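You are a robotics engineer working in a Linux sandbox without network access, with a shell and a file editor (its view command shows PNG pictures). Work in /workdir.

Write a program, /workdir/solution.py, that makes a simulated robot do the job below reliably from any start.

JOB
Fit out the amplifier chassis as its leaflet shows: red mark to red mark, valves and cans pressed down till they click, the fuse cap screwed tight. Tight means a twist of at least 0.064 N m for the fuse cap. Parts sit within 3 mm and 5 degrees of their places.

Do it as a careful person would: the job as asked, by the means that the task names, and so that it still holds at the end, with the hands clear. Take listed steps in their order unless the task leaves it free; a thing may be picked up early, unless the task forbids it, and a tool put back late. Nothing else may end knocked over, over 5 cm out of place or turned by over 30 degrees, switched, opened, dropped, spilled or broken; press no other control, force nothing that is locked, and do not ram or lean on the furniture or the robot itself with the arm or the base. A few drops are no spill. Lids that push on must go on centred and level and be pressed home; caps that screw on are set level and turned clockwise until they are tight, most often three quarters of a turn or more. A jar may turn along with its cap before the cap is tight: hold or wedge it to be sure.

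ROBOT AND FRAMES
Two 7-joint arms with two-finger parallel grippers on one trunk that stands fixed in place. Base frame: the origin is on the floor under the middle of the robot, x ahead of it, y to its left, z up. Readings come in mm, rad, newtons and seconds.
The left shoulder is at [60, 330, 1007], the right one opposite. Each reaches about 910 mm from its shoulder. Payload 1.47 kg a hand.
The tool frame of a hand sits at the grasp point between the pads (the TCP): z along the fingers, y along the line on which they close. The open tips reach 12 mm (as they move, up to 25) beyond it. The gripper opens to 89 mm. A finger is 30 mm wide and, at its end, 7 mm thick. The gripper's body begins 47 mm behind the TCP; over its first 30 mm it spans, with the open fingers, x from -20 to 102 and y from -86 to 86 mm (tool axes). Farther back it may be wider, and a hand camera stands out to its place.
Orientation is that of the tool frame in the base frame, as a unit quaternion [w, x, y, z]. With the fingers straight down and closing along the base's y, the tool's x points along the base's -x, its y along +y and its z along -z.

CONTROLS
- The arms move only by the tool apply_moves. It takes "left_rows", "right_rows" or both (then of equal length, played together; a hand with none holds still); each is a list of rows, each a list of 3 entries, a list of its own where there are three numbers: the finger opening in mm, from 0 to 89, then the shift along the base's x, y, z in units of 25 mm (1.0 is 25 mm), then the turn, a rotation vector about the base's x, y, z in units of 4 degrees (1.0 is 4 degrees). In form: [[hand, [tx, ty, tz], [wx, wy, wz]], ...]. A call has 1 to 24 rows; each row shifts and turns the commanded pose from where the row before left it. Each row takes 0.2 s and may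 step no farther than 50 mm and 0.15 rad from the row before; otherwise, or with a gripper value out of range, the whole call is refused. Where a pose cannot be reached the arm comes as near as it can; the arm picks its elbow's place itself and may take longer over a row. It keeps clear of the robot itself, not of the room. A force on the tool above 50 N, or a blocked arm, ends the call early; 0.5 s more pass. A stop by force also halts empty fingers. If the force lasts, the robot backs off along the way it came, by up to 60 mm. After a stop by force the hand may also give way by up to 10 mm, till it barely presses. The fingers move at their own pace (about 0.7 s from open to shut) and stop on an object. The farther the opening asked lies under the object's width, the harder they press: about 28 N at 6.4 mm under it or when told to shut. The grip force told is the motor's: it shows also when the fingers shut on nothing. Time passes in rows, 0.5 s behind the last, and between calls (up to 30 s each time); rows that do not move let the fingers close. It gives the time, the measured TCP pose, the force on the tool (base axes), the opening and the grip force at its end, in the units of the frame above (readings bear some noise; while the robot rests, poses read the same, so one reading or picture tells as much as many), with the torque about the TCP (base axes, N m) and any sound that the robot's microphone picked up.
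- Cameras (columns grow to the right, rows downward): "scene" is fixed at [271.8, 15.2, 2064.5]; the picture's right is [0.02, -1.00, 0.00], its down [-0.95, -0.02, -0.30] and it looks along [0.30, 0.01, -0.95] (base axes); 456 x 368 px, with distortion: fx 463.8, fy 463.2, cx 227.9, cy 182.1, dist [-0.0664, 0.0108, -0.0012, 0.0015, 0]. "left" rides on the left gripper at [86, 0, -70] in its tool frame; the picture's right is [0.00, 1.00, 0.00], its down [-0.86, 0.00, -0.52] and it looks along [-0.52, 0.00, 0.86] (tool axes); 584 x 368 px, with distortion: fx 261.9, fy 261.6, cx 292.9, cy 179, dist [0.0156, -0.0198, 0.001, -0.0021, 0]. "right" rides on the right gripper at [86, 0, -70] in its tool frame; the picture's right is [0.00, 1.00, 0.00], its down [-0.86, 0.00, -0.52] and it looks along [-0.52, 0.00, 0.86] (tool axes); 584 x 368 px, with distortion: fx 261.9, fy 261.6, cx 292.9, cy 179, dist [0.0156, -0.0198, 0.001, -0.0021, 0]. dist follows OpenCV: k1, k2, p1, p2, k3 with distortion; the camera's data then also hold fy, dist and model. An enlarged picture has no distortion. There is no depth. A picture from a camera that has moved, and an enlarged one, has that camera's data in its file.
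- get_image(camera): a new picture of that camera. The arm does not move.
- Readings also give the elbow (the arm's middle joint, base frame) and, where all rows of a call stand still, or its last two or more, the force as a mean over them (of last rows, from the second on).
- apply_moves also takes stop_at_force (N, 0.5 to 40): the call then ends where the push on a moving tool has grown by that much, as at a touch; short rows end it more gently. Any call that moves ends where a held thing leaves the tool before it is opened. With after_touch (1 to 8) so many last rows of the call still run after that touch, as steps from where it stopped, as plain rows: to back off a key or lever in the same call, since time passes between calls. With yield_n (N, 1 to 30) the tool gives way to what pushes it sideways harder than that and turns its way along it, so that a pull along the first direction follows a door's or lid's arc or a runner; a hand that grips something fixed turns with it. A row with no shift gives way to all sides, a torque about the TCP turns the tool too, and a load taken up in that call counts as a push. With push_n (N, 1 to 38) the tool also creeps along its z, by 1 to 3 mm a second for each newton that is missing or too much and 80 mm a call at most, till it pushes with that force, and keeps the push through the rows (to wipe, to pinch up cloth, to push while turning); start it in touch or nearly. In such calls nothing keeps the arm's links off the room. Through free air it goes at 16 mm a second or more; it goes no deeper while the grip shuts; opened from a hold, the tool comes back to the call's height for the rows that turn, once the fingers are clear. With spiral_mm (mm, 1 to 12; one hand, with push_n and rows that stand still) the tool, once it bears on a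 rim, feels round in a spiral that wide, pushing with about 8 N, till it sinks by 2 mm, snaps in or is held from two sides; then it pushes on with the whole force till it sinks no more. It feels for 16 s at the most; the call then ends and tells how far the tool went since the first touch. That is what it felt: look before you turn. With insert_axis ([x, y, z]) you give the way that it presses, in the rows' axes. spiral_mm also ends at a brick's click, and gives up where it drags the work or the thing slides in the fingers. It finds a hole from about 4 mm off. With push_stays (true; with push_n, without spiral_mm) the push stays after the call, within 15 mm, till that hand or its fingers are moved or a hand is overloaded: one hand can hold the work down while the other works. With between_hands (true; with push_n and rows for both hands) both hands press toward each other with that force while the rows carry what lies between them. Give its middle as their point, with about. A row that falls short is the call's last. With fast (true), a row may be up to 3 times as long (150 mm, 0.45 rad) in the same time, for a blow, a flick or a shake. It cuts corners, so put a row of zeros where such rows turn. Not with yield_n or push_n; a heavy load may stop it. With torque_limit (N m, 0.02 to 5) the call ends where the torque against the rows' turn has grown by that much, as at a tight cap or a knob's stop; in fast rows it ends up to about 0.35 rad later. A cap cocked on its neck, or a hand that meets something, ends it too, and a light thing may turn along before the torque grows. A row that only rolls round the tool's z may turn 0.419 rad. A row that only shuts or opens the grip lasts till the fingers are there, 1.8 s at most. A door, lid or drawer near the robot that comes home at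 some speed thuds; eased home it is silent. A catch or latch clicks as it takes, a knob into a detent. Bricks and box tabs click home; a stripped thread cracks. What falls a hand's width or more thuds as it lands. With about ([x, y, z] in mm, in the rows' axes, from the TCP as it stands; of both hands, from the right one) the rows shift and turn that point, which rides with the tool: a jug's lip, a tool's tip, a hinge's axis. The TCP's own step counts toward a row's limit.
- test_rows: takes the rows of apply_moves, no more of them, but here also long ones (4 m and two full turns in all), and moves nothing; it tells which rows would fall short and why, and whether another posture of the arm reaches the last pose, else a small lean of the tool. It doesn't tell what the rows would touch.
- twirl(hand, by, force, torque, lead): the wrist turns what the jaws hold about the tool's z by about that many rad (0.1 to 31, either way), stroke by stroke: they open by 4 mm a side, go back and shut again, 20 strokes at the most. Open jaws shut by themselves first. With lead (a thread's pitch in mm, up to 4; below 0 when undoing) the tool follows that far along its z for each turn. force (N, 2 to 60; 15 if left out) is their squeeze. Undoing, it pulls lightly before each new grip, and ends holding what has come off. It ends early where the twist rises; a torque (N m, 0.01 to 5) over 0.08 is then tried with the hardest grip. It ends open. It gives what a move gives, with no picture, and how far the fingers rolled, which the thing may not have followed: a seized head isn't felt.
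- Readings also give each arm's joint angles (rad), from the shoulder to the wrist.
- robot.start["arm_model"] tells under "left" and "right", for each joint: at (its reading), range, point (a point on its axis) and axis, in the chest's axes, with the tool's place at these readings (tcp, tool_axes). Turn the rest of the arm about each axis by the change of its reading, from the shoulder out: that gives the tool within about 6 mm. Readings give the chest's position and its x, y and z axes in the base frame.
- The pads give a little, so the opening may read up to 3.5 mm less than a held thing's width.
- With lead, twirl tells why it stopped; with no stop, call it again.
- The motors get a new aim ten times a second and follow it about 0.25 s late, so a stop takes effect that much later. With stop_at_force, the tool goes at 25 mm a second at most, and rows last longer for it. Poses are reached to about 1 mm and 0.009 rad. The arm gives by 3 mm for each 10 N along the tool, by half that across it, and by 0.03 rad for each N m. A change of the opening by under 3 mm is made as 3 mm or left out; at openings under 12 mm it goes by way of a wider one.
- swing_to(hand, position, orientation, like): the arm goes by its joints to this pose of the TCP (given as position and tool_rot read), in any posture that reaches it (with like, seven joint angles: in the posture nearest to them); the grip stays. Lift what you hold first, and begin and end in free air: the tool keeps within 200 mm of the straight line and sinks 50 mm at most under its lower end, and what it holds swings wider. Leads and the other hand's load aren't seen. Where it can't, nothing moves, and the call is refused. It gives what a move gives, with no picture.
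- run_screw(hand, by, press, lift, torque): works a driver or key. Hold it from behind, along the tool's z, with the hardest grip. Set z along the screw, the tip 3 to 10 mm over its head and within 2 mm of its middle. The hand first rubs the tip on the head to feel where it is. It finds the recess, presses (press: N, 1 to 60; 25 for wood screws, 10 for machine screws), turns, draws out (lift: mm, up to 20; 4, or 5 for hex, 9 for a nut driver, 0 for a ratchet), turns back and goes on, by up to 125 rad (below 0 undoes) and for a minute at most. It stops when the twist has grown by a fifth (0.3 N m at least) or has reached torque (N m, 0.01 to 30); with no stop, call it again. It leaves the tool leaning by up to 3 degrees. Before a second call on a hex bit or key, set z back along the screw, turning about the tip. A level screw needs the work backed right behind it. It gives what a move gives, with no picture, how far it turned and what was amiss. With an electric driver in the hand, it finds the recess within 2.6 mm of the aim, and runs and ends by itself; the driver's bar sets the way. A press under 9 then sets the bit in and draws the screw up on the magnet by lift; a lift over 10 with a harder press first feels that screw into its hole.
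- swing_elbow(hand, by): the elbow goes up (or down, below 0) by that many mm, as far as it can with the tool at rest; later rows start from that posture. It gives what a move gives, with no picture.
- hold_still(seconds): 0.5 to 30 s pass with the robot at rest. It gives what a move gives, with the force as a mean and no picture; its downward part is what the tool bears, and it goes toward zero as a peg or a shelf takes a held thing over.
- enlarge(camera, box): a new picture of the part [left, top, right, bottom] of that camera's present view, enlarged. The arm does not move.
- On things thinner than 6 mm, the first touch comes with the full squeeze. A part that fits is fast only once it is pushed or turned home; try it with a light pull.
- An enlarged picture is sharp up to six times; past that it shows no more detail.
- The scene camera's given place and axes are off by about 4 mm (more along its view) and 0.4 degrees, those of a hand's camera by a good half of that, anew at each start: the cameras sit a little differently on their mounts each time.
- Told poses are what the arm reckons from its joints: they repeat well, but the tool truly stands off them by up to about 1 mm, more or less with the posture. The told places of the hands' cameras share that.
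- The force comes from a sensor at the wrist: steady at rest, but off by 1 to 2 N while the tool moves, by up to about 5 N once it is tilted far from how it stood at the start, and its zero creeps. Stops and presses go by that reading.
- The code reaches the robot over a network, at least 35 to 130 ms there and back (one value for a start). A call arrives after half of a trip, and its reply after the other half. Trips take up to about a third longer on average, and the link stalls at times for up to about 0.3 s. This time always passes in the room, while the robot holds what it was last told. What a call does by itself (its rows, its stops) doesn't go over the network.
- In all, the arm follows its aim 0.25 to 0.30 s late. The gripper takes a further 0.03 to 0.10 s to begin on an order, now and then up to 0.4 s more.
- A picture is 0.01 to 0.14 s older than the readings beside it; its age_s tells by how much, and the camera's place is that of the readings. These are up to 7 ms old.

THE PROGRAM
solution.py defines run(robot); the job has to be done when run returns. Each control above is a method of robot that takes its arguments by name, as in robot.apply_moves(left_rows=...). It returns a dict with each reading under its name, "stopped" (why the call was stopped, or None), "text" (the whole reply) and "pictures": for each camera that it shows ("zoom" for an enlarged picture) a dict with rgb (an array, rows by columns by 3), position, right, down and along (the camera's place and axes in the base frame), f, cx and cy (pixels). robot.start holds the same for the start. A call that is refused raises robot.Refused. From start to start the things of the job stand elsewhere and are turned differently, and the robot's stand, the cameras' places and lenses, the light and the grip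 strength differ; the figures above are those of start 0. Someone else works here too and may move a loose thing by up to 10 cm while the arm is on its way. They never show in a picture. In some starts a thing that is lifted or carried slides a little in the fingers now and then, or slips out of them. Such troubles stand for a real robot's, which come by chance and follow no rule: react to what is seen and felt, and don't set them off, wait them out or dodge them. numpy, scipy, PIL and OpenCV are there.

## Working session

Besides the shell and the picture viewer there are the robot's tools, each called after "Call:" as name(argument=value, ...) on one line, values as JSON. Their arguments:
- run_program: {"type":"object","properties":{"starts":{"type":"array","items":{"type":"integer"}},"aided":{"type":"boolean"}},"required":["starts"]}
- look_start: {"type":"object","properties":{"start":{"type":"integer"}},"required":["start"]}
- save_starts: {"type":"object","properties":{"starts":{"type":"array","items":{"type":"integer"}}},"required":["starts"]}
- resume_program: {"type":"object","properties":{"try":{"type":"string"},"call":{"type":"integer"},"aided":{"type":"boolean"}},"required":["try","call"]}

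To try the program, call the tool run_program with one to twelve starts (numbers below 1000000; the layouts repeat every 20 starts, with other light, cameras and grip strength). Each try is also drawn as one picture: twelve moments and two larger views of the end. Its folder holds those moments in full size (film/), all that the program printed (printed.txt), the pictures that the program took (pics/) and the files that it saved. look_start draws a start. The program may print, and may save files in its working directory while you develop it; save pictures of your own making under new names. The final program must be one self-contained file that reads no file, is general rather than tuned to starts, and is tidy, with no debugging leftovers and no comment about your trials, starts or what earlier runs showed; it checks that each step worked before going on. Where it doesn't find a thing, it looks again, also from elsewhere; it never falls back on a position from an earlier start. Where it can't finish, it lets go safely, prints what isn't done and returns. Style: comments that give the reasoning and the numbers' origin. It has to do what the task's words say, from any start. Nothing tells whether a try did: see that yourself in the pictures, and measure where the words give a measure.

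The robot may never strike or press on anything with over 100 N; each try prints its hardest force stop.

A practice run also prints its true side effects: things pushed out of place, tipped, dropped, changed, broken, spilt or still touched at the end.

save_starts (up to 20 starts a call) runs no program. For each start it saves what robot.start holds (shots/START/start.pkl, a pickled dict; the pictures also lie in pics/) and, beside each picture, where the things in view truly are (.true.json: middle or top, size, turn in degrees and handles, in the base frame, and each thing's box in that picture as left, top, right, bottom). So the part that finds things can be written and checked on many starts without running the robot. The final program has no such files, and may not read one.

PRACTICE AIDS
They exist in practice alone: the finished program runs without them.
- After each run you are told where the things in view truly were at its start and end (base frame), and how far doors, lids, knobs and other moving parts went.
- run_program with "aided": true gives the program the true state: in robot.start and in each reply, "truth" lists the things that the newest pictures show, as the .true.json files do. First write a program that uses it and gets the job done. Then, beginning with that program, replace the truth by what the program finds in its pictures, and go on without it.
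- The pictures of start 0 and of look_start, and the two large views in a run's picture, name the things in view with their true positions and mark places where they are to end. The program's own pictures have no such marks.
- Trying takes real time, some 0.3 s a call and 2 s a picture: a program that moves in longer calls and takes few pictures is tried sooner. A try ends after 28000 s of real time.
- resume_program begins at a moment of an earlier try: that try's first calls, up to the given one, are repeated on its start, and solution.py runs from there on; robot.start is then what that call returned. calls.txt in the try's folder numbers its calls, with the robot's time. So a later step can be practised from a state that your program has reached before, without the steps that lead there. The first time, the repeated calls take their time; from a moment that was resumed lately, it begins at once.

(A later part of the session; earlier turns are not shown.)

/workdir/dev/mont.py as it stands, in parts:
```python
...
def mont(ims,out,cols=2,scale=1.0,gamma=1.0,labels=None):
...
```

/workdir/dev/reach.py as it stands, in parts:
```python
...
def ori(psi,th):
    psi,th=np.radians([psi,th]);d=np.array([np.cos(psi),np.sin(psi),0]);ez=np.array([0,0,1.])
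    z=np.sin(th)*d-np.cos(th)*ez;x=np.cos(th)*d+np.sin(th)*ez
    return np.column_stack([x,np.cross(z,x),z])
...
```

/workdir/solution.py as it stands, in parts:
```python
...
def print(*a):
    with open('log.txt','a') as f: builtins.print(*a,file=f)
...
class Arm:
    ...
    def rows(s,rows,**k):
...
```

```bash
cd /workdir/dev; cat > lib1.py <<'E'
import numpy as np, pickle, time, builtins, cv2
from scipy.spatial.transform import Rotation as Rot
np.set_printoptions(precision=2,suppress=True,linewidth=190)
def log(*a):
    with open('log.txt','a') as f: builtins.print(*a,file=f)
UP=np.array([0,0,1.])
def unit(v): return v/np.linalg.norm(v,axis=-1,keepdims=True)
def heading(az): return np.array([np.cos(np.radians(az)),np.sin(np.radians(az)),0])
def azimuth(v): return np.degrees(np.arctan2(v[1],v[0]))
def turn(v): return Rot.from_rotvec(v).as_matrix()
def wrap(a): return (a+180)%360-180
def posture(side,lean=0,toward=None):
    x=heading(side);R=np.column_stack([x,np.cross(-UP,x),-UP])
    return turn(np.radians(lean)*np.cross(heading(side if toward is None else toward),UP))@R
KJ=np.array([1500,1500,1000,1000,1000,800,800.])/1.065
PICS={}
class Hand:
    def __init__(s,robot,name):
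        s.robot,s.name=robot,name;s.sign=1 if name=='left' else -1
        s.model=robot.start['arm_model'][name];s.shoulder=np.array(robot.start['chest position'])+s.model['point'][0]
        s.read(robot.start);s.opening=min(89,s.gap)
    def read(s,r):
        s.last=r;n=s.name
        s.p=np.array(r[n+'_position']);s.R=Rot.from_quat(np.roll(r[n+'_tool_rot'],-1)).as_matrix();s.q=np.array(r[n+'_joint angles'])
        s.f=np.array(r.get(n+'_mean force',r[n+'_wrist_force']));s.gap=r[n+'_finger_gap']
        return r
    def wrist(s,p,R):
        z=R[:,2];v=p-247*z-s.shoulder;u=unit(v-z*(v@z))
        return 648.8-np.linalg.norm(v-76*u),np.degrees(np.arctan2(u@R[:,1],u@R[:,0]))
    def play(s,rows,**k):
        for i in range(0,len(rows),24):
            r=s.read(s.robot.apply_moves(**{s.name+'_rows':[[s.opening,(d/25).tolist(),(np.degrees(w)/4).tolist()] for d,w in rows[i:i+24]]},**k))
            if r['stopped']:break
        return r
    def shift(s,d,w=(0,0,0),step=40,rest=0,**k):
        d,w=np.array(d,float),np.array(w,float);n=int(max(1,np.ceil(np.linalg.norm(d)/step),np.ceil(np.linalg.norm(w)/.14)))
        r=s.play([(d/n,w/n)]*n+[(0*d,0*w)]*rest,**k);s.log('shift');return r
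    def move(s,p,R=None,step=40,**k):
        p=np.array(p,float);R=s.R if R is None else R
        swing=Rot.align_vectors([R[:,2]],[s.R[:,2]])[0].as_rotvec()
        twist=azimuth((turn(swing)@s.R).T@R[:,0])
        twist+=360*round((s.wrist(s.p,s.R)[1]-s.wrist(p,R)[1]-twist)/360);twist=np.radians(twist)
        n=int(max(1,np.ceil(np.linalg.norm(p-s.p)/step),np.ceil(np.hypot(np.linalg.norm(swing),twist)/.135)))
        W=[turn(swing*t)@s.R@turn(UP*twist*t) for t in np.linspace(0,1,n+1)]
        r=s.play([((p-s.p)/n,Rot.from_matrix(b@a.T).as_rotvec()) for a,b in zip(W,W[1:])],**k);s.log('move',p,R);return r
    def settle(s,p,R,tol=.5):
        for i in range(3):
            if np.linalg.norm(s.p-p)<tol:break
            s.move(p,R)
    def grip(s,o):
        s.opening=o;r=s.play([(np.zeros(3),np.zeros(3))]);s.log('grip %.0f F %.1f'%(o,r[s.name+'_finger_force']))
    def log(s,t,p=None,R=None):
        e='' if p is None else f'err {s.p-p} {np.degrees(Rot.from_matrix(s.R@R.T).as_rotvec())} w {np.array(s.wrist(p,R))} q {s.q}'
        log(s.name,t,s.p,e,'f',s.f,'g',s.gap,str(s.last['stopped'] or '')[:60],{k:v for k,v in s.last.items() if 'joints allow' not in k and 'arm_model'!=k and not k.startswith(('left_','right_','chest')) and k not in('text','pictures','truth','stopped')})
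    def give(s,F):
        m=s.model;R=np.eye(3);t=np.zeros(3);P=[];A=[]
        for a,p,ax,qq in zip(m['at'],m['point'],m['axis'],s.q):
            p=np.array(p);ax=unit(np.array(ax));P.append(R@p+t);A.append(R@ax)
            Ri=turn(ax*(qq-a));t=R@(p-Ri@p)+t;R=R@Ri
        J=np.vstack([np.cross(A,(R@np.array(m['tcp'])+t-P)/1e3).T,np.transpose(A)])
        F=np.array(F,float);e=J@(J[:3].T@F/KJ);z=s.R[:,2];Fz=z*(z@F)
        return e[:3]*1e3+.365*Fz+.09*(F-Fz),e[3:]
    def cam(s):
        return dict(position=s.p+s.R@[86,0,-70],right=s.R@[0,1,0],down=s.R@[-.857,0,-.516],along=s.R@[-.516,0,.857],f=261.9,cx=292.9,cy=179,rgb=np.zeros((368,584)))
    def zoom(s,P,mm,name,**k): return zoom_at(s.robot,s.name,s.cam(),P,mm,name,tcp=s.p.copy(),R=s.R.copy(),q=s.q.copy(),**k)
    def watch(s,T,back,dist=270,elev=30):
        cam=T+dist*(heading(back)+UP*np.tan(np.radians(elev)));R=posture(back+45*s.sign,18,back+180)
        return s.move(cam-R@[86,0,-70],R)
def proj(pic,P):
    d=np.asarray(P,float)-pic['position'];z=d@pic['along']
    return np.stack([pic['cx']+pic['f']*(d@pic['right'])/z,pic['cy']+pic.get('fy',pic['f'])*(d@pic['down'])/z],-1)
def zoom_at(robot,cam,pic,P,mm,name,**k):
    uv=proj(pic,P);z=(np.asarray(P,float)-pic['position'])@pic['along'];H,W=pic['rgb'].shape[:2]
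    h=min(H/2,mm*pic['f']/z/2);w=h*W/H
    u=np.clip(uv[0],w,W-w);v=np.clip(uv[1],h,H-h)
    r=robot.enlarge(camera=cam,box=[float(u-w),float(v-h),float(u+w),float(v+h)]);zp=dict(r['pictures']['zoom'])
    zp.update(k,truth=r.get('truth'),png=cv2.imencode('.png',zp.pop('rgb'))[1]);PICS[name]=zp
    return zp
def dump(): pickle.dump(PICS,open('pics.pkl','wb'))
CH=np.array([678,-14.,0])
SOCK=dict(s0=CH+[-50,135,807],s1=CH+[-50,80,807],s2=CH+[-50,25,807],s3=CH+[-50,-30,807],h=CH+[-55,-82,822],r=CH+[-40,-136,812],p0=CH+[40,34,812],p1=CH+[40,-34,812])
E
cat > e8.py <<'E'
def tr(pic,name,near,tag,a):
    t=[t for t in pic['truth'] or [] if t['name']==name]
    if not t: log('TR',tag,'none');return None
    t=min(t,key=lambda t:np.linalg.norm(np.array(t['centre'][:len(near)])-near))
    log('TR',tag,t['centre'],'rel',a.R.T@(np.array(t['centre'])-a.p),'yaw',t['yaw'],'relyaw %.1f'%(t['yaw']-azimuth(a.R[:,0])),'tilt',t['tilt'],'gap',a.gap,'t',a.last.get('clock'));return t
def press(a,z1):
    p0,R0=a.p.copy(),a.R.copy();lead=np.zeros(6);z=p0[2]
    for F in (8,15,21,26,30):
        d,w=a.give([0,0,F]);new=np.r_[UP*(max(a.p[2]-3,z1-1)-z)-d,-w];r=a.shift((new-lead)[:3],(new-lead)[3:],step=3,rest=2);lead=new
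        log('PR',F,'dz %.1f'%(a.p[2]-z1),'f',a.f,'dev',(a.p-p0)[:2],r.get('heard'))
        if r.get('heard'):break
    new=np.r_[UP*(a.p[2]-z),0,0,0];a.shift((new-lead)[:3],(new-lead)[3:],step=8)
def run(robot):
    try: work(robot)
    finally: dump()
def work(robot):
    rng=np.random.default_rng(int(robot.start['pictures']['scene']['rgb'].sum()))
    L=Hand(robot,'left');Rt=Hand(robot,'right');sc=robot.start['pictures']['scene']
    for n,P,mm in [('Sfull',(698,-14,760),4000),('S3',(698,-14,760),400),('Sl',(698,260,780),300),('Sr',(698,-280,770),300),('Sl6',(640,260,770),180)]: zoom_at(robot,'scene',sc,P,mm,n)
    home=lambda a:a.move([480,a.sign*400,1000],posture(0,10))
    C=CH+[-20,0,810]
    def backs(a,S): return azimuth(a.shoulder-S)+a.sign*np.array([18,-14])
    V=np.array([680,270,770.])
    L.move([480,450,1000],L.R)
    for b in(165,205): L.watch(V,b,220,42);L.zoom(V,250,'val%d'%b)
    home(Rt)
    for a in(L,Rt):
        for k,b in enumerate(backs(a,C)): a.watch(C,b);a.zoom(C,260,'cal%s%d'%(a.name[0],k))
        for k,(psi,th) in enumerate(((-85*a.sign,5),(-25*a.sign,20),(45*a.sign,5))):
            R=posture(psi,th);a.move(C+[-35,0,130],R);a.zoom(C,400,'cal%s%d'%(a.name[0],k+2))
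        home(a)
    jobs=[(Rt,'fuse',(608,-254),795,748,'h',6,0,0,0),(Rt,'fuse cap',(608,-324),782,748,'h',23,0,0,0),
      (L,'power valve',(763,241),830,752,'p1',32,-5,None,22),(L,'power valve',(783,316),830,752,'p0',32,-30,None,22),(L,'rectifier valve',(683,206),815,752,'r',30,5,None,22),
      (L,'small valve',(608,201),798,751,'s3',21,-35,None,20),(L,'small valve',(608,261),798,751,'s2',21,10,None,20),(L,'small valve',(608,321),798,751,'s1',21,-15,None,20),(L,'small valve',(678,321),798,751,'s0',21,0,None,20),
      (Rt,'screening can',(773,-239),792,748,'s0',27,10,30,20),(Rt,'screening can',(773,-304),792,748,'s1',27,5,25,20),(Rt,'screening can',(693,-269),792,748,'s2',27,5,20,20),(Rt,'screening can',(693,-334),792,748,'s3',27,5,15,20)]
    last=None
    for k,(a,name,xy,zg,zb,s,w,psi,psi2,th) in enumerate(jobs):
        o=L if a is Rt else Rt
        if last is not None and last is not a: home(last);home(a)
        last=a;n='%d%s'%(k,name[:2]);R=posture(psi,th);S=SOCK[s];B=backs(o,S);xy=np.array(xy,float)
        o.watch(S,B[0])
        for tries in range(3):
            a.opening=w+20;a.move([*xy,960],R);a.move([*xy,zg+70],R)
            t=tr(a.zoom([*xy,775],110,n+'_above'),name,xy,n+'_above',a)
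            if t and np.linalg.norm(t['centre'][:2]-xy)<1.5:
                a.move([*xy,zg],R,step=20,stop_at_force=5);t=tr(a.zoom([*xy,775],70,n+'_grasp'),name,xy,n+'_grasp',a)
                if t and np.linalg.norm(t['centre'][:2]-xy)<1.5:break
                a.move([*xy,960],R)
            if not t:
                home(a);t=tr(zoom_at(robot,'scene',sc,(*xy,760),400,n+'_lost'),name,xy,n+'_lost',a)
            log('MOVED',name,xy,t);xy=np.array(t['centre'][:2])
        R2=posture(psi-90-t['yaw'] if psi2 is None else psi2,th)
        a.grip(0);foot=a.R.T@([*xy,zb]-a.p);axis=a.R.T@UP;held=dict(foot=foot,axis=axis,mark=a.R.T@heading(t['yaw']-90))
        zc=915+zg-zb if 'can' in name else 885+zg-zb
        a.shift([0,0,20],step=8);a.move([*xy,zc],R);tr(a.zoom(a.p,130,n+'_lift'),name,a.p,n+'_lift',a)
        a.move([*S[:2],zc],R2)
        H=S+UP*(6+49*('can' in name))
        Rp=turn(R2[:,1]*np.radians(rng.uniform(-5,5)))@turn(UP*np.radians(rng.uniform(-8,8)))@R2
        if a.wrist(H-Rp@foot,Rp)[0]<8:Rp=R2
        a.move(H+rng.uniform(-2,2,3)-Rp@foot,Rp,step=20)
        if a.gap<2: log('DROPPED',n);zoom_at(robot,'scene',sc,(698,-14,760),700,n+'_drop');home(a);zoom_at(robot,'scene',sc,(698,-14,760),700,n+'_drop2');continue
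        mid,mm=(S+UP*50,125) if 'can' in name else (S+UP*25,100)
        ex=dict(held=held,hp=a.p.copy(),hR=a.R.copy(),S=S,kind=name)
        o.zoom(mid,mm,n+'_h0',**ex);o.watch(S,B[1]);o.zoom(mid,mm,n+'_h1',**ex)
        tr(a.zoom(a.p-UP*15,90,n+'_hover',**ex),name,a.p,n+'_hover',a)
        a.move(H-R2@foot,R2);a.settle(H-R2@foot,R2)
        if name=='fuse':
            a.shift([0,0,-20],step=2,stop_at_force=3);log('FUSE',a.p[2]-869);a.grip(20)
        elif name=='fuse cap':
            a.shift([0,0,-20],step=2,stop_at_force=5);log('CAP',a.p[2])
            r=a.read(robot.twirl(hand='right',by=25,force=20,torque=0.1,lead=1.25));a.opening=a.gap;a.log('twirl');log('TW',a.p,r['fingers rolled'],r['stopped'],r.get('heard'))
        else:
            z1=zg+(59 if 'can' in name else 49)
            a.shift([0,0,z1-a.p[2]-2],step=4,stop_at_force=4);log('TOUCH',a.p[2]-z1)
            press(a,z1);a.grip(w+14)
        a.shift([0,0,960-a.p[2]])
        tr(o.zoom(mid,mm,n+'_d1',S=S,kind=name),name,S,n+'_done',a);o.watch(S,B[0]);o.zoom(mid,mm,n+'_d0',S=S,kind=name)
    home(a);home(o)
    zoom_at(robot,'scene',sc,(698,-14,760),400,'Send')
E
cat lib1.py e8.py > ../solution.py; python3 - <<'E'
exec(open('lib1.py').read())
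from reach import ori,wrist
print(abs(posture(30,20)-ori(30,20)).max())
import pickle
class R: start=pickle.load(open('../shots/0/start.pkl','rb'))
for n in('left','right'):
    h=Hand(R,n);print(h.wrist(h.p,h.R),np.degrees(h.q[6]),h.wrist(h.p,h.R@turn(UP*.1)))
E
```

```text
2.220446049250313e-16
(np.float64(129.92079742429064), np.float64(142.4219334556714)) 141.11950494072175 (np.float64(129.92079742429064), np.float64(136.69235550436315))
(np.float64(173.40033605551758), np.float64(-131.62878617653274)) 135.67640588697893 (np.float64(173.40033605551758), np.float64(-137.35836412784096))
```

Call:
run_program(starts=[8], aided=true)

```text
start 8: the program ran to its end; ended at 591 s after 408 calls; force stops 0; side effects: none; picture: runs/016_start8/film.png
truly, at the start (base frame, mm): fuse middle [608.0, -254.0, 764.0], turned -90.0 degrees; small valve middle [608.0, 321.0, 779.0], turned -90.0 degrees; small valve middle [608.0, 261.0, 779.0], turned -50.0 degrees; small valve middle [608.0, 201.0, 779.0], turned -125.0 degrees; small valve middle [678.0, 321.0, 779.0], turned -75.0 degrees; screening can middle [773.0, -239.0, 774.0], turned -90.0 degrees; screening can middle [773.0, -304.0, 774.0], turned -90.0 degrees; screening can middle [693.0, -269.0, 774.0], turned -90.0 degrees; screening can middle [693.0, -334.0, 774.0], turned -90.0 degrees; power valve middle [783.0, 316.0, 803.0], turned -120.0 degrees; power valve middle [763.0, 241.0, 803.0], turned -65.0 degrees; rectifier valve middle [683.0, 206.0, 792.0], turned -45.0 degrees; fuse cap middle [608.0, -324.0, 761.0], turned -90.0 degrees; amplifier chassis middle [678.0, -14.0, 803.0], turned -90.0 degrees; amplifier board middle [698.0, -14.0, 751.0], turned -90.0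 degrees
truly, at the end (base frame, mm): fuse middle [623.0, -97.0, 818.0], turned -88.0 degrees; small valve middle [628.0, 66.0, 828.0], turned -90.0 degrees; small valve middle [628.0, 11.0, 828.0], turned -90.0 degrees; small valve middle [628.0, -44.0, 828.0], turned -90.0 degrees; small valve middle [627.0, 124.0, 829.0], turned -91.0 degrees; screening can middle [639.0, 94.0, 824.0], turned -75.0 degrees; screening can middle [628.0, 66.0, 835.0], turned -72.0 degrees; screening can middle [628.0, 11.0, 834.0], turned -79.0 degrees; screening can middle [628.0, -44.0, 834.0], turned -85.0 degrees; power valve middle [718.0, 20.0, 852.0], turned -90.0 degrees; power valve middle [720.0, -44.0, 854.0], turned -90.0 degrees; rectifier valve middle [638.0, -150.0, 841.0], turned -90.0 degrees; fuse cap middle [623.0, -96.0, 827.0], turned -173.0 degrees
```

```bash
cd /workdir; grep -E "^(TR|MOVED|DROP|TOUCH|FUSE|CAP|TW)|reach|heard" runs/016_start8/log.txt | cut -c1-170 | grep -vE "_above|_grasp|shift.*snap"; python3 - <<'E'
import re,numpy as np
for l in open('runs/016_start8/log.txt'):
    m=re.search(r'err \[(.*?)\] \[(.*?)\] w \[(.*?)\] q \[(.*?)\]',l)
    if m:
        e,r,w,q=[np.array(x.split(),float) for x in m.groups()]
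        if abs(e).max()>2.5 or abs(r).max()>1 or w[0]<12 or abs(q[6])>2.85 or abs(q[4])>1.2 or q[5]<.4: print(l[:230].strip())
E
```

```text
TR 0fu_lift [608.0, -253.0, 901.0] rel [ 0.04 -1.2  30.5 ] yaw -89.0 relyaw -89.2 tilt 0 gap 6.0 t 81.2
TR 0fu_hover [624.0, -93.0, 845.0] rel [-0.89 -0.88 30.9 ] yaw -84.0 relyaw -89.7 tilt 4 gap 6.0 t 85.7
FUSE -14.899999999999977
TR 0fu_done [623.0, -96.0, 818.0] rel [ -0.48  -0.6  142.4 ] yaw -89.0 relyaw -89.0 tilt 0 gap 20.0 t 96.2
TR 1fu_lift [607.0, -324.0, 899.0] rel [-0.74 -0.9  19.7 ] yaw -90.0 relyaw -89.8 tilt 0 gap 22.8 t 110.0
TR 1fu_hover [623.0, -93.0, 842.0] rel [-1.47 -0.23 20.15] yaw -83.0 relyaw -90.3 tilt 2 gap 22.8 t 115.0
CAP 855.1
TW [622.3 -96.7 851.5] 13.596 the twist at the wrist rose to the torque asked for None
TR 1fu_done [623.0, -96.0, 827.0] rel [ -0.32   0.65 132.91] yaw -172.0 relyaw -124.2 tilt 0 gap 34.8 t 178.5
TR 2po_lift [764.0, 240.0, 937.0] rel [-9.39 -0.11 24.79] yaw -65.0 relyaw -60.4 tilt 1 gap 30.8 t 204.8
TR 2po_hover [716.0, -46.0, 870.0] rel [-8.73  0.35 25.12] yaw -82.0 relyaw -59.9 tilt 4 gap 30.8 t 208.9
TOUCH 9.799999999999955
TR 2po_done [718.0, -48.0, 853.0] rel [-39.42   0.88  98.4 ] yaw -90.0 relyaw -60.1 tilt 1 gap 45.6 t 225.1
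TR 3po_lift [783.0, 315.0, 937.0] rel [-8.5   0.13 24.28] yaw -120.0 relyaw -89.9 tilt 1 gap 30.8 t 241.1
TR 3po_hover [722.0, 22.0, 870.0] rel [-9.67 -0.02 23.98] yaw -96.0 relyaw -90.2 tilt 4 gap 30.8 t 245.1
TOUCH 8.200000000000045
TR 3po_done [718.0, 20.0, 852.0] rel [-39.36   0.47 100.36] yaw -90.0 relyaw -89.8 tilt 0 gap 45.6 t 261.5
TR 4re_lift [684.0, 206.0, 926.0] rel [-6.85  0.14 21.28] yaw -46.0 relyaw -50.7 tilt 0 gap 28.9 t 276.6
TR 4re_hover [640.0, -153.0, 859.0] rel [-7.84 -0.15 20.88] yaw -91.0 relyaw -50.4 tilt 3 gap 28.9 t 280.8
TOUCH 9.299999999999955
TR 4re_done [638.0, -150.0, 841.0] rel [-43.03   0.94 111.38] yaw -90.0 relyaw -49.7 tilt 0 gap 43.6 t 294.4
TR 5sm_lift [608.0, 201.0, 913.0] rel [-6.19  0.12 17.54] yaw -125.0 relyaw -90.0 tilt 0 gap 20.8 t 310.5
TR 5sm_hover [624.0, -43.0, 841.0] rel [-6.05  0.46 17.08] yaw -89.0 relyaw -90.0 tilt 2 gap 20.8 t 314.3
TOUCH 6.5
TR 5sm_done [628.0, -44.0, 828.0] rel [-44.88   0.61 124.46] yaw -90.0 relyaw -90.2 tilt 0 gap 34.5 t 327.3
TR 6sm_lift [608.0, 261.0, 913.0] rel [-5.57  0.01 17.77] yaw -50.0 relyaw -59.9 tilt 0 gap 20.8 t 342.8
TR 6sm_hover [629.0, 10.0, 840.0] rel [-6.47  0.02 18.5 ] yaw -83.0 relyaw -59.9 tilt 0 gap 20.8 t 348.0
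TOUCH 8.0
TR 6sm_done [628.0, 11.0, 828.0] rel [-43.63  -1.93 124.04] yaw -90.0 relyaw -60.1 tilt 0 gap 34.8 t 360.2
TR 7sm_lift [607.0, 320.0, 912.0] rel [-6.75  0.19 17.55] yaw -90.0 relyaw -75.1 tilt 0 gap 20.8 t 374.2
TR 7sm_hover [625.0, 65.0, 842.0] rel [-6.72  0.14 16.48] yaw -97.0 relyaw -75.5 tilt 3 gap 20.8 t 377.8
TOUCH 5.7999999999999545
TR 7sm_done [628.0, 66.0, 828.0] rel [-44.38  -0.34 124.42] yaw -90.0 relyaw -75.1 tilt 0 gap 34.5 t 392.1
TR 8sm_lift [679.0, 321.0, 914.0] rel [-4.61 -0.01 16.84] yaw -75.0 relyaw -75.2 tilt 0 gap 20.8 t 405.9
TR 8sm_hover [630.0, 122.0, 842.0] rel [-4.76  0.23 17.18] yaw -98.0 relyaw -75.5 tilt 1 gap 20.8 t 409.4
TOUCH 6.399999999999977
TR 8sm_done [628.0, 121.0, 828.0] rel [-43.26  -1.36 123.86] yaw -91.0 relyaw -75.9 tilt 0 gap 34.5 t 423.3
TR 9sc_lift [773.0, -238.0, 925.0] rel [-11.43  -1.33  31.92] yaw -90.0 relyaw -100.0 tilt 1 gap 26.4 t 447.9
right move [641.1  87.9 958.2] err [ 13.1 -33.1  -0.8] [-0.25 -0.   -1.97] w [56.78 -9.22] q [ 3.06 -1.21 -1.59  1.23 -1.44  1.4   0.68] f [-0.8 -0.2 -0.3] g 26.4  {'cloc
right move [641.7  88.  957.4] err [ 13.76 -32.06  33.61] [ 0.49 -1.06  1.04] w [ 60.35 -12.63] q [ 3.06 -1.21 -1.59  1.23 -1.44  1.4   0.68] f [-0.8 -0.5  0. ] g 26.4  {
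TR 9sc_hover [641.0, 89.0, 923.0] rel [-11.92  -1.28  32.27] yaw -72.0 relyaw -100.0 tilt 1 gap 26.4 t 451.5
right move [640.7  89.7 955.1] err [ 12.66 -31.    31.  ] [-0.09 -0.08 -2.06] w [65.3  -9.36] q [ 3.06 -1.21 -1.6   1.23 -1.44  1.4   0.68] f [-0.6 -0.6  0. ] g 26.4  {'c
right move [639.4  90.  953. ] err [ 11.36 -30.7   28.9 ] [-0.09 -0.08 -2.06] w [65.3  -9.36] q [ 3.06 -1.21 -1.6   1.24 -1.45  1.39  0.69] f [-0.5 -0.3  0. ] g 26.4  {'c
right move [639.2  91.1 952.2] err [ 11.16 -29.6   28.1 ] [-0.09 -0.08 -2.06] w [65.3  -9.36] q [ 3.06 -1.22 -1.6   1.24 -1.45  1.39  0.69] f [-0.7 -0.5  0.2] g 26.4  {'c
right move [638.2  93.3 949.8] err [ 10.16 -27.4   25.7 ] [-0.09 -0.08 -2.06] w [65.3  -9.36] q [ 3.07 -1.22 -1.6   1.24 -1.45  1.39  0.69] f [-0.6 -0.3  0. ] g 26.4  {'c
TOUCH 18.0
right shift [639.7  91.6 953.9]  f [-0.4 -0.7  0.1] g 40.8  {'clock': 474.1, 'right hand out of reach, approached as far as the arm can': 'row 3 (row 3: joint 1 at its en
TR 9sc_done [639.0, 94.0, 824.0] rel [-44.45  -2.04 122.07] yaw -73.0 relyaw -101.0 tilt 0 gap 40.8 t 474.1
TR 10sc_lift [772.0, -303.0, 942.0] rel [-6.55 -0.82 15.92] yaw -90.0 relyaw -95.0 tilt 0 gap 26.8 t 489.1
TR 10sc_hover [630.0, 67.0, 888.0] rel [-6.71  0.08 15.78] yaw -63.0 relyaw -95.6 tilt 2 gap 26.8 t 493.3
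TOUCH 22.799999999999955
TR 10sc_done [628.0, 66.0, 835.0] rel [-42.08  -0.26 115.69] yaw -72.0 relyaw -97.2 tilt 0 gap 40.8 t 512.8
TR 11sc_lift [694.0, -268.0, 943.0] rel [-4.89 -1.35 15.57] yaw -91.0 relyaw -95.5 tilt 1 gap 26.8 t 528.8
TR 11sc_hover [627.0, 9.0, 889.0] rel [-5.74 -0.68 15.68] yaw -80.0 relyaw -99.1 tilt 1 gap 26.4 t 532.6
TOUCH 0.7999999999999545
TR 11sc_done [628.0, 11.0, 834.0] rel [-42.17  -0.2  117.89] yaw -79.0 relyaw -99.2 tilt 0 gap 40.4 t 548.5
TR 12sc_lift [693.0, -334.0, 942.0] rel [-5.65 -0.52 15.71] yaw -90.0 relyaw -95.0 tilt 0 gap 26.8 t 563.6
TR 12sc_hover [624.0, -42.0, 889.0] rel [-7.07 -0.8  16.34] yaw -78.0 relyaw -99.4 tilt 4 gap 26.8 t 567.5
TOUCH 1.6000000000000227
TR 12sc_done [628.0, -44.0, 834.0] rel [-43.04   0.2  118.63] yaw -85.0 relyaw -99.7 tilt 0 gap 40.4 t 581.1
left move [ 480.9  447.6 1000.9] err [ 0.9 -2.4  0.9] [-0.23 -0.11  0.23] w [215.42 164.03] q [-0.05 -0.13 -0.21  2.08 -0.02  1.19  2.89] f [ 0.3 -0.3  0. ] g 88.8  {'clock': 11.4}
left move [558.6 366.1 919.8] err [-1.39  0.99 -0.51] [ 0.2  -0.03 -0.29] w [ 270.08 -156.1 ] q [ 0.27 -0.02 -0.37  2.31  0.19  0.57 -2.87] f [0.2 0.  0.1] g 88.8  {'clock': 21.3}
left move [563.2 162.4 918.4] err [0.34 0.47 0.3 ] [-0.17  0.09  0.03] w [ 239.87 -163.02] q [ 0.38  0.09 -0.09  2.18  0.27  0.62 -3.04] f [ 0.3 -0.3  0.9] g 88.8  {'clock': 32.5}
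right move [ 534.5 -125.1  918.8] err [ 0.72  0.77 -1.3 ] [-0.23 -0.21 -0.06] w [256.69 114.95] q [ 2.22 -1.13 -1.39  2.14 -1.4   1.36 -1.17] f [-0.2 -0.3 -0.5] g 34.8  {'clock': 192.1}
right move [ 603.1 -212.2  920.5] err [ 0.06 -0.54  0.4 ] [ 0.25 -0.14 -0.09] w [215.17 162.34] q [ 2.08 -1.33 -1.39  1.98 -1.37  1.34 -2.05] f [-0.6 -0.4 -0.3] g 34.8  {'clock': 210.8}
right move [ 533.2 -125.9  920.2] err [-0.58 -0.03  0.1 ] [-0.08  0.13 -0.25] w [256.69 114.95] q [ 2.22 -1.13 -1.38  2.14 -1.39  1.36 -1.17] f [-0.4 -0.4 -0.7] g 34.8  {'clock': 226.8}
right move [541.2 -72.5 919.9] err [ 0.24  0.54 -0.2 ] [ 0.02 -0.17  0.09] w [228.76 115.01] q [ 2.39 -1.13 -1.44  2.03 -1.41  1.35 -1.2 ] f [-0.1 -0.9 -0.1] g 34.8  {'clock': 228.1}
right move [ 617.  -152.8  919.4] err [-0.16 -0.08 -0.7 ] [0.15 0.15 0.11] w [187.82 161.68] q [ 2.26 -1.31 -1.43  1.86 -1.36  1.33 -2.08] f [-0.8 -0.3 -0.5] g 34.8  {'clock': 246.9}
right move [541.1 -73.9 919.5] err [ 0.14 -0.86 -0.6 ] [-0.13  0.02 -0.15] w [228.76 115.01] q [ 2.39 -1.11 -1.44  2.03 -1.4   1.35 -1.2 ] f [-0.2 -0.5 -0.4] g 34.8  {'clock': 263.3}
right move [ 445.8 -207.7  920.9] err [-0.95  0.83  0.8 ] [ 0.01 -0.16  0.29] w [358.95 114.6 ] q [ 1.79 -1.21 -1.16  2.51 -1.33  1.41 -1.09] f [-0.1  0.1  0.1] g 34.8  {'clock': 265.2}
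right move [ 506.8 -300.8  919.4] err [-0.03  0.18 -0.7 ] [-0.05  0.24 -0.02] w [314.86 165.59] q [ 1.64 -1.44 -1.24  2.35 -1.35  1.42 -2.01] f [-0.1 -0.5 -0.2] g 34.8  {'clock': 282.6}
right move [ 446.7 -208.7  919.7] err [-0.05 -0.17 -0.4 ] [ 0.05 -0.02 -0.32] w [358.95 114.6 ] q [ 1.8  -1.22 -1.16  2.51 -1.34  1.41 -1.09] f [-0.6 -0.5 -0.5] g 34.8  {'clock': 296.4}
right move [ 449.5 -133.2  915.3] err [ 0.58 -0.14  0.2 ] [-0.16  0.13 -0.08] w [333.15 114.64] q [ 2.04 -1.15 -1.24  2.41 -1.35  1.36 -1.11] f [-0.1 -0.5 -0.2] g 34.8  {'clock': 297.6}
right move [ 523.2 -213.8  915.3] err [-0.13  0.63  0.2 ] [0.47 0.01 0.49] w [289.6  164.64] q [ 1.88 -1.38 -1.3   2.26 -1.35  1.35 -2.02] f [-0.6 -0.3 -0.3] g 34.8  {'clock': 316.1}
right move [ 448.5 -133.3  915.1] err [-0.42 -0.24 -0.  ] [-0.31 -0.42 -0.27] w [333.15 114.64] q [ 2.03 -1.14 -1.24  2.42 -1.36  1.35 -1.1 ] f [-0.6 -0.3 -0.4] g 34.8  {'clock': 329.1}
right move [456.4 -91.7 915. ] err [ 0.38 -0.61 -0.1 ] [0.27 0.5  0.11] w [308.51 114.73] q [ 2.18 -1.13 -1.3   2.33 -1.36  1.33 -1.13] f [-0.7 -0.6 -0.4] g 34.8  {'clock': 330.3}
left move [607.8 260.3 798.4] err [-0.2 -0.7  0.4] [ 0.23  0.02 -0.06] w [248.53  21.  ] q [ 0.94  0.54 -0.75  2.18  0.68  0.3  -0.14] f [-0.1 -0.4  0.5] g 40.4  {'clock': 338.1}
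right move [ 536.1 -167.1  915.1] err [-0.15 -0.38 -0.  ] [ 0.04 -0.04  0.01] w [265.63 163.82] q [ 2.04 -1.33 -1.35  2.18 -1.35  1.32 -2.03] f [-0.7 -0.3 -0.3] g 34.8  {'clock': 349.9}
right move [456.1 -91.3 914.6] err [ 0.08 -0.21 -0.5 ] [-0.03  0.02 -0.46] w [308.51 114.73] q [ 2.18 -1.11 -1.3   2.33 -1.36  1.33 -1.12] f [-0.5 -0.3 -0.4] g 34.8  {'clock': 362.0}
right move [463.6 -47.1 915.5] err [0.23 0.47 0.4 ] [-0.28  0.28  0.42] w [280.44 114.82] q [ 2.34 -1.09 -1.36  2.22 -1.36  1.32 -1.16] f [-0.6 -0.4 -0.4] g 34.8  {'clock': 363.2}
left move [608.2 320.7 797.7] err [ 0.2 -0.3 -0.3] [-0.03  0.15  0.06] w [254.01 -17.3 ] q [ 0.65  0.47 -0.62  2.16  0.95  0.38 -0.98] f [ 0.3 -0.5  0. ] g 40.8  {'clock': 370.3}
right move [ 548.4 -117.9  915.1] err [-0.16 -0.35 -0.  ] [ 0.2  -0.12 -0.06] w [238.26 163.  ] q [ 2.19 -1.3  -1.39  2.08 -1.34  1.29 -2.04] f [-0.8 -0.7 -0.1] g 34.8  {'clock': 379.7}
right move [463.6 -47.3 915.3] err [0.23 0.27 0.2 ] [ 0.01  0.04 -0.39] w [280.44 114.82] q [ 2.34 -1.08 -1.37  2.23 -1.36  1.31 -1.15] f [-0.5 -0.6 -0.2] g 34.8  {'clock': 394.0}
right move [471.   -2.4 915. ] err [ 0.25  0.18 -0.1 ] [-0.03 -0.2   0.31] w [249.3  114.91] q [ 2.5  -1.06 -1.44  2.12 -1.36  1.28 -1.19] f [-0.7 -0.4 -0.2] g 34.8  {'clock': 395.2}
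right move [559.4 -66.9 914.8] err [-0.73  0.24 -0.3 ] [0.01 0.12 0.21] w [207.83 162.2 ] q [ 2.37 -1.27 -1.44  1.95 -1.33  1.28 -2.07] f [-0.2 -0.4  0.1] g 34.8  {'clock': 411.2}
right move [471.6  -2.9 914.6] err [ 0.85 -0.32 -0.5 ] [-0.02 -0.02 -0.38] w [249.3  114.91] q [ 2.5  -1.07 -1.44  2.11 -1.36  1.29 -1.18] f [-0.2 -0.5 -0.1] g 34.8  {'clock': 425.1}
right move [ 773.2 -238.6  862.5] err [0.2 0.4 0.5] [-0.12 -0.13 -0.  ] w [82.48  3.11] q [ 2.54 -1.19 -1.88  1.34 -1.3   1.07  0.52] f [-0.5 -0.5  0.1] g 46.8  {'clock': 440.5}
right move [ 773.7 -239.5  809.8] err [ 0.7 -0.5 17.8] [-0.08  0.1  -0.34] w [85.72  3.24] q [ 2.55 -1.25 -1.94  1.35 -1.35  1.    0.55] f [ 1.7 -0.8 -0.4] g 46.4 stopped in row 4 (right hand): the force on the tool changed {'cloc
right move [641.1  87.9 958.2] err [ 13.1 -33.1  -0.8] [-0.25 -0.   -1.97] w [56.78 -9.22] q [ 3.06 -1.21 -1.59  1.23 -1.44  1.4   0.68] f [-0.8 -0.2 -0.3] g 26.4  {'clock': 450.6, 'right hand out of reach, approached as far as th
right move [641.7  88.  957.4] err [ 13.76 -32.06  33.61] [ 0.49 -1.06  1.04] w [ 60.35 -12.63] q [ 3.06 -1.21 -1.59  1.23 -1.44  1.4   0.68] f [-0.8 -0.5  0. ] g 26.4  {'clock': 451.5, 'right hand out of reach, approached as far
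right move [640.7  89.7 955.1] err [ 12.66 -31.    31.  ] [-0.09 -0.08 -2.06] w [65.3  -9.36] q [ 3.06 -1.21 -1.6   1.23 -1.44  1.4   0.68] f [-0.6 -0.6  0. ] g 26.4  {'clock': 454.4, 'right hand out of reach, approached as far as
right move [639.4  90.  953. ] err [ 11.36 -30.7   28.9 ] [-0.09 -0.08 -2.06] w [65.3  -9.36] q [ 3.06 -1.21 -1.6   1.24 -1.45  1.39  0.69] f [-0.5 -0.3  0. ] g 26.4  {'clock': 455.3, 'right hand out of reach, approached as far as
right move [639.2  91.1 952.2] err [ 11.16 -29.6   28.1 ] [-0.09 -0.08 -2.06] w [65.3  -9.36] q [ 3.06 -1.22 -1.6   1.24 -1.45  1.39  0.69] f [-0.7 -0.5  0.2] g 26.4  {'clock': 456.1, 'right hand out of reach, approached as far as
right move [638.2  93.3 949.8] err [ 10.16 -27.4   25.7 ] [-0.09 -0.08 -2.06] w [65.3  -9.36] q [ 3.07 -1.22 -1.6   1.24 -1.45  1.39  0.69] f [-0.6 -0.3  0. ] g 26.4  {'clock': 457.0, 'right hand out of reach, approached as far as
right move [ 772.  -304.   960.4] err [-1.   0.   0.4] [-0.18  0.05 -0.03] w [68.84  3.16] q [ 2.44 -1.23 -1.56  1.25 -1.41  1.38  0.48] f [-0.4 -0.1  0.2] g 46.8  {'clock': 480.0}
right move [ 772.9 -304.1  861.9] err [-0.1 -0.1 -0.1] [0.15 0.18 0.03] w [87.76  3.33] q [ 2.39 -1.36 -1.65  1.36 -1.52  1.24  0.54] f [-0.8 -0.4  0. ] g 46.4  {'clock': 481.4}
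right move [ 773.6 -303.5  792. ] err [0.6 0.5 0. ] [0.16 0.06 0.03] w [91.04  3.46] q [ 2.4  -1.44 -1.74  1.37 -1.59  1.13  0.57] f [-0.7 -0.1 -0.1] g 46.8  {'clock': 485.0}
right move [ 772.8 -303.8  959.2] err [-0.2  0.2  0.2] [0.16 0.06 0.03] w [69.12  3.16] q [ 2.44 -1.24 -1.55  1.25 -1.41  1.38  0.48] f [-0.5 -0.5 -0.1] g 26.8  {'clock': 489.1}
right move [627.9  66.1 958.8] err [-0.1  0.1 -0.2] [ 0.13 -0.03  0.24] w [ 88.01 -10.79] q [ 2.95 -1.17 -1.59  1.37 -1.42  1.38  0.77] f [-0.7 -0.2 -0.1] g 26.8  {'clock': 492.0}
right move [631.1  67.7 905.1] err [ 0.31 -0.22  0.92] [ 0.09  0.07 -0.2 ] w [93.61 -2.24] q [ 2.94 -1.27 -1.61  1.4  -1.46  1.32  0.64] f [-0.9 -0.5  0.1] g 26.8  {'clock': 493.3}
right move [628.9  65.6 905.4] err [ 0.27 -0.59 -0.8 ] [0.13 0.08 0.13] w [100.   -11.08] q [ 2.93 -1.24 -1.63  1.44 -1.49  1.31  0.81] f [-0.8 -0.5  0.2] g 26.8  {'clock': 496.5}
right move [628.5  66.9 906.5] err [-0.13  0.71  0.3 ] [-0.43 -0.25 -0.35] w [100.   -11.08] q [ 2.94 -1.24 -1.64  1.43 -1.49  1.32  0.82] f [-0.7 -0.4 -0.2] g 26.8  {'clock': 497.4}
right move [628.6  66.4 906.4] err [-0.03  0.21  0.2 ] [0.13 0.08 0.13] w [100.   -11.08] q [ 2.93 -1.24 -1.63  1.44 -1.49  1.31  0.81] f [-0.5 -0.3  0.1] g 26.8  {'clock': 498.2}
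right move [ 693.4 -267.4  959.9] err [ 0.4  1.6 -0.1] [ 0.   -0.17 -0.35] w [143.06  -0.57] q [ 2.22 -1.19 -1.47  1.66 -1.4   1.36  0.7 ] f [-0.9 -0.4 -0.2] g 46.8  {'clock': 519.0}
right move [ 693.4 -269.7  863.1] err [ 0.4 -0.7  1.1] [-0.11  0.05  0.22] w [164.87  -0.61] q [ 2.2  -1.29 -1.61  1.75 -1.54  1.22  0.76] f [-0.6 -0.2  0. ] g 46.8  {'clock': 521.1}
right move [ 692.6 -269.3  791.3] err [-0.4 -0.3 -0.7] [-0.11  0.05  0.22] w [168.66  -0.63] q [ 2.22 -1.36 -1.74  1.77 -1.65  1.12  0.8 ] f [-0.6 -0.5  0. ] g 46.8  {'clock': 524.7}
right move [ 693.4 -269.5  959.3] err [ 0.4 -0.5  0.3] [ 0.35  0.07 -0.4 ] w [143.37  -0.57] q [ 2.21 -1.19 -1.47  1.66 -1.39  1.36  0.7 ] f [-0.5 -0.7  0.1] g 26.8  {'clock': 528.8}
right move [627.5  12.2 959.9] err [-0.5  1.2  0.9] [-0.02  0.   -0.01] w [116.33 -11.99] q [ 2.78 -1.13 -1.56  1.52 -1.4   1.37  0.85] f [-1.1 -0.4 -0.1] g 26.4  {'clock': 531.4}
right move [627.1   8.3 905.7] err [ 0.27 -0.32 -0.43] [ 0.06 -0.07  0.54] w [133.36 -13.91] q [ 2.75 -1.2  -1.61  1.61 -1.48  1.29  0.92] f [-0.7 -0.3  0. ] g 26.4  {'clock': 532.6}
right move [627.8   9.8 905.5] err [ 0.08 -0.53  0.1 ] [-0.05  0.01 -0.49] w [130.36 -12.32] q [ 2.76 -1.2  -1.62  1.59 -1.47  1.3   0.9 ] f [-0.6 -0.1 -0.1] g 26.4  {'clock': 535.6}
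right move [627.2  10.9 905.6] err [-0.52  0.57  0.2 ] [-0.02  0.   -0.01] w [130.36 -12.32] q [ 2.76 -1.2  -1.61  1.59 -1.47  1.29  0.89] f [-0.6 -0.3 -0.1] g 26.4  {'clock': 536.4}
right move [628.4  10.1 905.4] err [ 0.68 -0.23  0.  ] [-0.02  0.   -0.01] w [130.36 -12.32] q [ 2.76 -1.2  -1.62  1.59 -1.47  1.29  0.89] f [-0.7 -0.3 -0.2] g 26.4  {'clock': 537.3}
right move [627.6  10.  905.5] err [-0.12 -0.33  0.1 ] [-0.02  0.   -0.01] w [130.36 -12.32] q [ 2.76 -1.2  -1.61  1.6  -1.47  1.29  0.89] f [-0.9 -0.4 -0.2] g 26.4  {'clock': 538.1}
right move [ 692.6 -333.7  961. ] err [-0.4  0.3  1. ] [ 0.01 -0.06  0.24] w [145.45   5.84] q [ 2.09 -1.19 -1.46  1.67 -1.37  1.34  0.58] f [-0.5  0.1  0. ] g 46.4  {'clock': 554.7}
right move [ 693.1 -334.6  861.3] err [ 0.1 -0.6 -0.7] [-0.23  0.05 -0.38] w [167.4   6.2] q [ 2.08 -1.29 -1.61  1.76 -1.52  1.2   0.66] f [-0.3 -0.5  0. ] g 46.4  {'clock': 556.0}
right move [ 693.3 -333.7  792. ] err [0.3 0.3 0. ] [ 0.39 -0.04  0.07] w [171.23   6.48] q [ 2.09 -1.39 -1.72  1.77 -1.64  1.11  0.68] f [-0.9 -0.3 -0.2] g 46.4  {'clock': 559.5}
right move [ 693.  -334.5  958.7] err [ 0.  -0.5 -0.3] [-0.07  0.05 -0.01] w [145.77   5.85] q [ 2.09 -1.2  -1.47  1.67 -1.38  1.34  0.58] f [-0.5 -0.5 -0.8] g 26.8  {'clock': 563.6}
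right move [628.7 -44.1 958.9] err [ 0.7 -0.1 -0.1] [-0.2  -0.13  0.13] w [141.39 -12.82] q [ 2.61 -1.11 -1.53  1.66 -1.38  1.35  0.9 ] f [-0.9 -0.4 -0.1] g 26.8  {'clock': 566.2}
right move [623.9 -42.8 906.8] err [-0.42  0.11  0.16] [ 0.22  0.05 -0.01] w [177.5   -6.82] q [ 2.54 -1.19 -1.58  1.81 -1.53  1.19  0.89] f [-0.8 -0.5 -0.1] g 26.8  {'clock': 567.5}
right move [628.  -43.4 906.2] err [-0.09 -0.23 -0.1 ] [-0.17  0.12 -0.21] w [154.87 -13.3 ] q [ 2.61 -1.17 -1.6   1.71 -1.46  1.28  0.95] f [-0.9 -0.7 -0.3] g 26.4  {'clock': 570.8}
```

```bash
cd /workdir; grep -E "^right (move|shift)" runs/016_start8/log.txt | head -32 | sed -E 's/err.* w \[/w [/; s/ f \[.*//' | cut -c1-120; grep -h "go \[ *77[234].* 79[123]\." runs/014_start[345]/log.txt | cut -c1-120; cat > dev/ds.py <<'E'
import pickle,cv2,numpy as np
def load(run):
    P=pickle.load(open(f'/workdir/runs/{run}/pics.pkl','rb'))
    class D(dict):
        def __getitem__(s,k):
            p=dict(dict.__getitem__(s,k));p['rgb']=cv2.imdecode(p['png'],1);return p
    return D(P)
if __name__=='__main__':
    import sys;from mont import mont
    P=load(sys.argv[1]);n=sys.argv[5:];mont([P[k]['rgb'] for k in n],'/workdir/pics/m.png',int(sys.argv[2]),float(sys.argv[3]),float(sys.argv[4]),n)
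E
python3 dev/ds.py 016_start8 3 .9 .8 0fu_h0 0fu_h1 1fu_h0 2po_h0 2po_h1 4re_h1 5sm_h0 5sm_h1 8sm_h1 11sc_h0 11sc_h1 5sm_d0
```

```text
right move [ 480.  -399.8 1000.4] w [267.89   9.61] q [ 0.49 -0.36 -0.6   2.29 -0.22  0.99  0.01]
right move [ 480.7 -106.8  918.6] w [294.52 114.81] q [ 1.16 -0.11 -0.64  2.39 -0.32  0.57 -1.77]
right move [ 555.9 -185.7  917.6] w [252.07 163.38] q [ 1.95 -0.49 -1.64  2.21 -0.56  0.68 -2.46]
right move [624.2 -15.6 939.6] w [63.95 56.21] q [ 3.04 -0.81 -2.18  1.27 -0.6   1.31 -0.67]
right move [621.8 -13.7 939.5] w [139.35  -4.78] q [ 2.88 -0.58 -2.19  1.71 -0.71  0.81  0.52]
right move [623.5 -13.2 940.7] w [ 57.32 -74.88] q [ 3.06 -0.92 -2.01  1.2  -0.89  1.48  1.72]
right move [ 480.8 -399.8 1000.2] w [267.89   9.61] q [ 1.36 -1.05 -1.09  2.22 -0.98  1.45  0.58]
right move [ 606.4 -255.2  960.1] w [131.32  -7.92] q [ 2.24 -0.89 -1.62  1.64 -0.9   1.49  0.69]
right move [ 608.5 -253.2  865.2] w [160.11  -7.92] q [ 2.26 -0.98 -1.76  1.76 -1.01  1.31  0.75]
right move [ 607.9 -254.5  794.8] w [170.25  -7.92] q [ 2.29 -1.07 -1.87  1.8  -1.12  1.21  0.8 ]
right shift [ 608.3 -254.2  815.3] 
right move [ 607.9 -254.2  931.5] w [141.48  -7.92] q [ 2.24 -0.91 -1.67  1.69 -0.92  1.42  0.7 ]
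right move [623.  -97.3 931.4] w [ 88.   -22.59] q [ 2.73 -0.97 -1.8   1.4  -0.93  1.48  0.89]
right move [626.7 -93.7 875.8] w [ 86.14 -16.74] q [ 2.77 -1.06 -1.86  1.38 -0.97  1.46  0.78]
right move [622.7 -97.1 875.1] w [102.63 -22.55] q [ 2.71 -1.03 -1.85  1.48 -0.99  1.38  0.91]
right move [623.4 -95.8 874.8] w [102.63 -22.55] q [ 2.72 -1.03 -1.86  1.48 -0.99  1.38  0.92]
right move [623.8 -96.5 875.3] w [102.63 -22.55] q [ 2.72 -1.02 -1.86  1.48 -0.99  1.38  0.93]
right move [623.3 -95.4 875.3] w [102.63 -22.55] q [ 2.72 -1.03 -1.85  1.48 -0.99  1.38  0.92]
right shift [622.9 -96.3 854.1] 
right shift [623.2 -96.6 960.4] 
right move [ 607.3 -322.6  960.3] w [136.14  -0.65] q [ 2.1  -0.89 -1.61  1.67 -0.9   1.48  0.57]
right move [ 608.  -325.2  851.6] w [167.88  -0.65] q [ 2.12 -1.01 -1.76  1.79 -1.04  1.3   0.64]
right move [ 608.3 -323.9  781.6] w [176.25  -0.65] q [ 2.15 -1.09 -1.88  1.83 -1.15  1.18  0.69]
right shift [ 608.7 -323.5  802.7] 
right move [ 607.7 -324.9  918.7] w [150.71  -0.65] q [ 2.09 -0.94 -1.66  1.73 -0.95  1.41  0.6 ]
right move [623.4 -96.6 918.6] w [ 91.85 -22.59] q [ 2.73 -0.98 -1.81  1.41 -0.94  1.46  0.89]
right move [623.6 -93.1 862.2] w [112.96 -15.67] q [ 2.7  -1.04 -1.85  1.54 -1.05  1.32  0.83]
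right move [623.6 -95.7 862.1] w [104.74 -22.6 ] q [ 2.72 -1.04 -1.87  1.49 -1.    1.36  0.92]
right shift [623.6 -94.9 855.1] 
right shift [622.7 -97.4 959.9] 
right move [ 479.3 -399.3 1000.9] w [267.89   9.61] q [ 1.38 -1.08 -1.08  2.21 -0.99  1.48  0.59]
right move [ 534.5 -125.1  918.8] w [256.69 114.95] q [ 2.22 -1.13 -1.39  2.14 -1.4   1.36 -1.17]
right go [ 773.9 -240.4  793.2] err [ 0.9 -1.4  1.2] [ 0.28  0.27 -0.51] f [ 4.4 -1.8  2.3] m [ 0.22  0.34 -0.21] g 47.1
right go [ 772.4 -303.5  792.2] err [-0.6  0.5  0.2] [ 0.08 -0.07  0.49] f [ 0.4 -0.3  0.9] m [0.05 0.1  0.  ] g 46.4  {
right go [ 772.7 -241.3  793.1] err [-0.3 -2.3  1.1] [ 0.24  0.13 -0.17] f [ 0.  -2.8  0.6] m [0.2  0.07 0.1 ] g 47.2  {
right go [ 772.5 -303.4  792.2] err [-0.5  0.6  0.2] [-0.09  0.05  0.11] f [ 0.  -0.1 -0.2] m [ 0.02  0.   -0.01] g 46.4
right go [ 772.7 -303.7  793.4] err [-0.3  0.3  1.4] [-0.01 -0.06  0.35] f [ 0.3 -0.2  0.2] m [0.06 0.05 0.01] g 46.3  {
```

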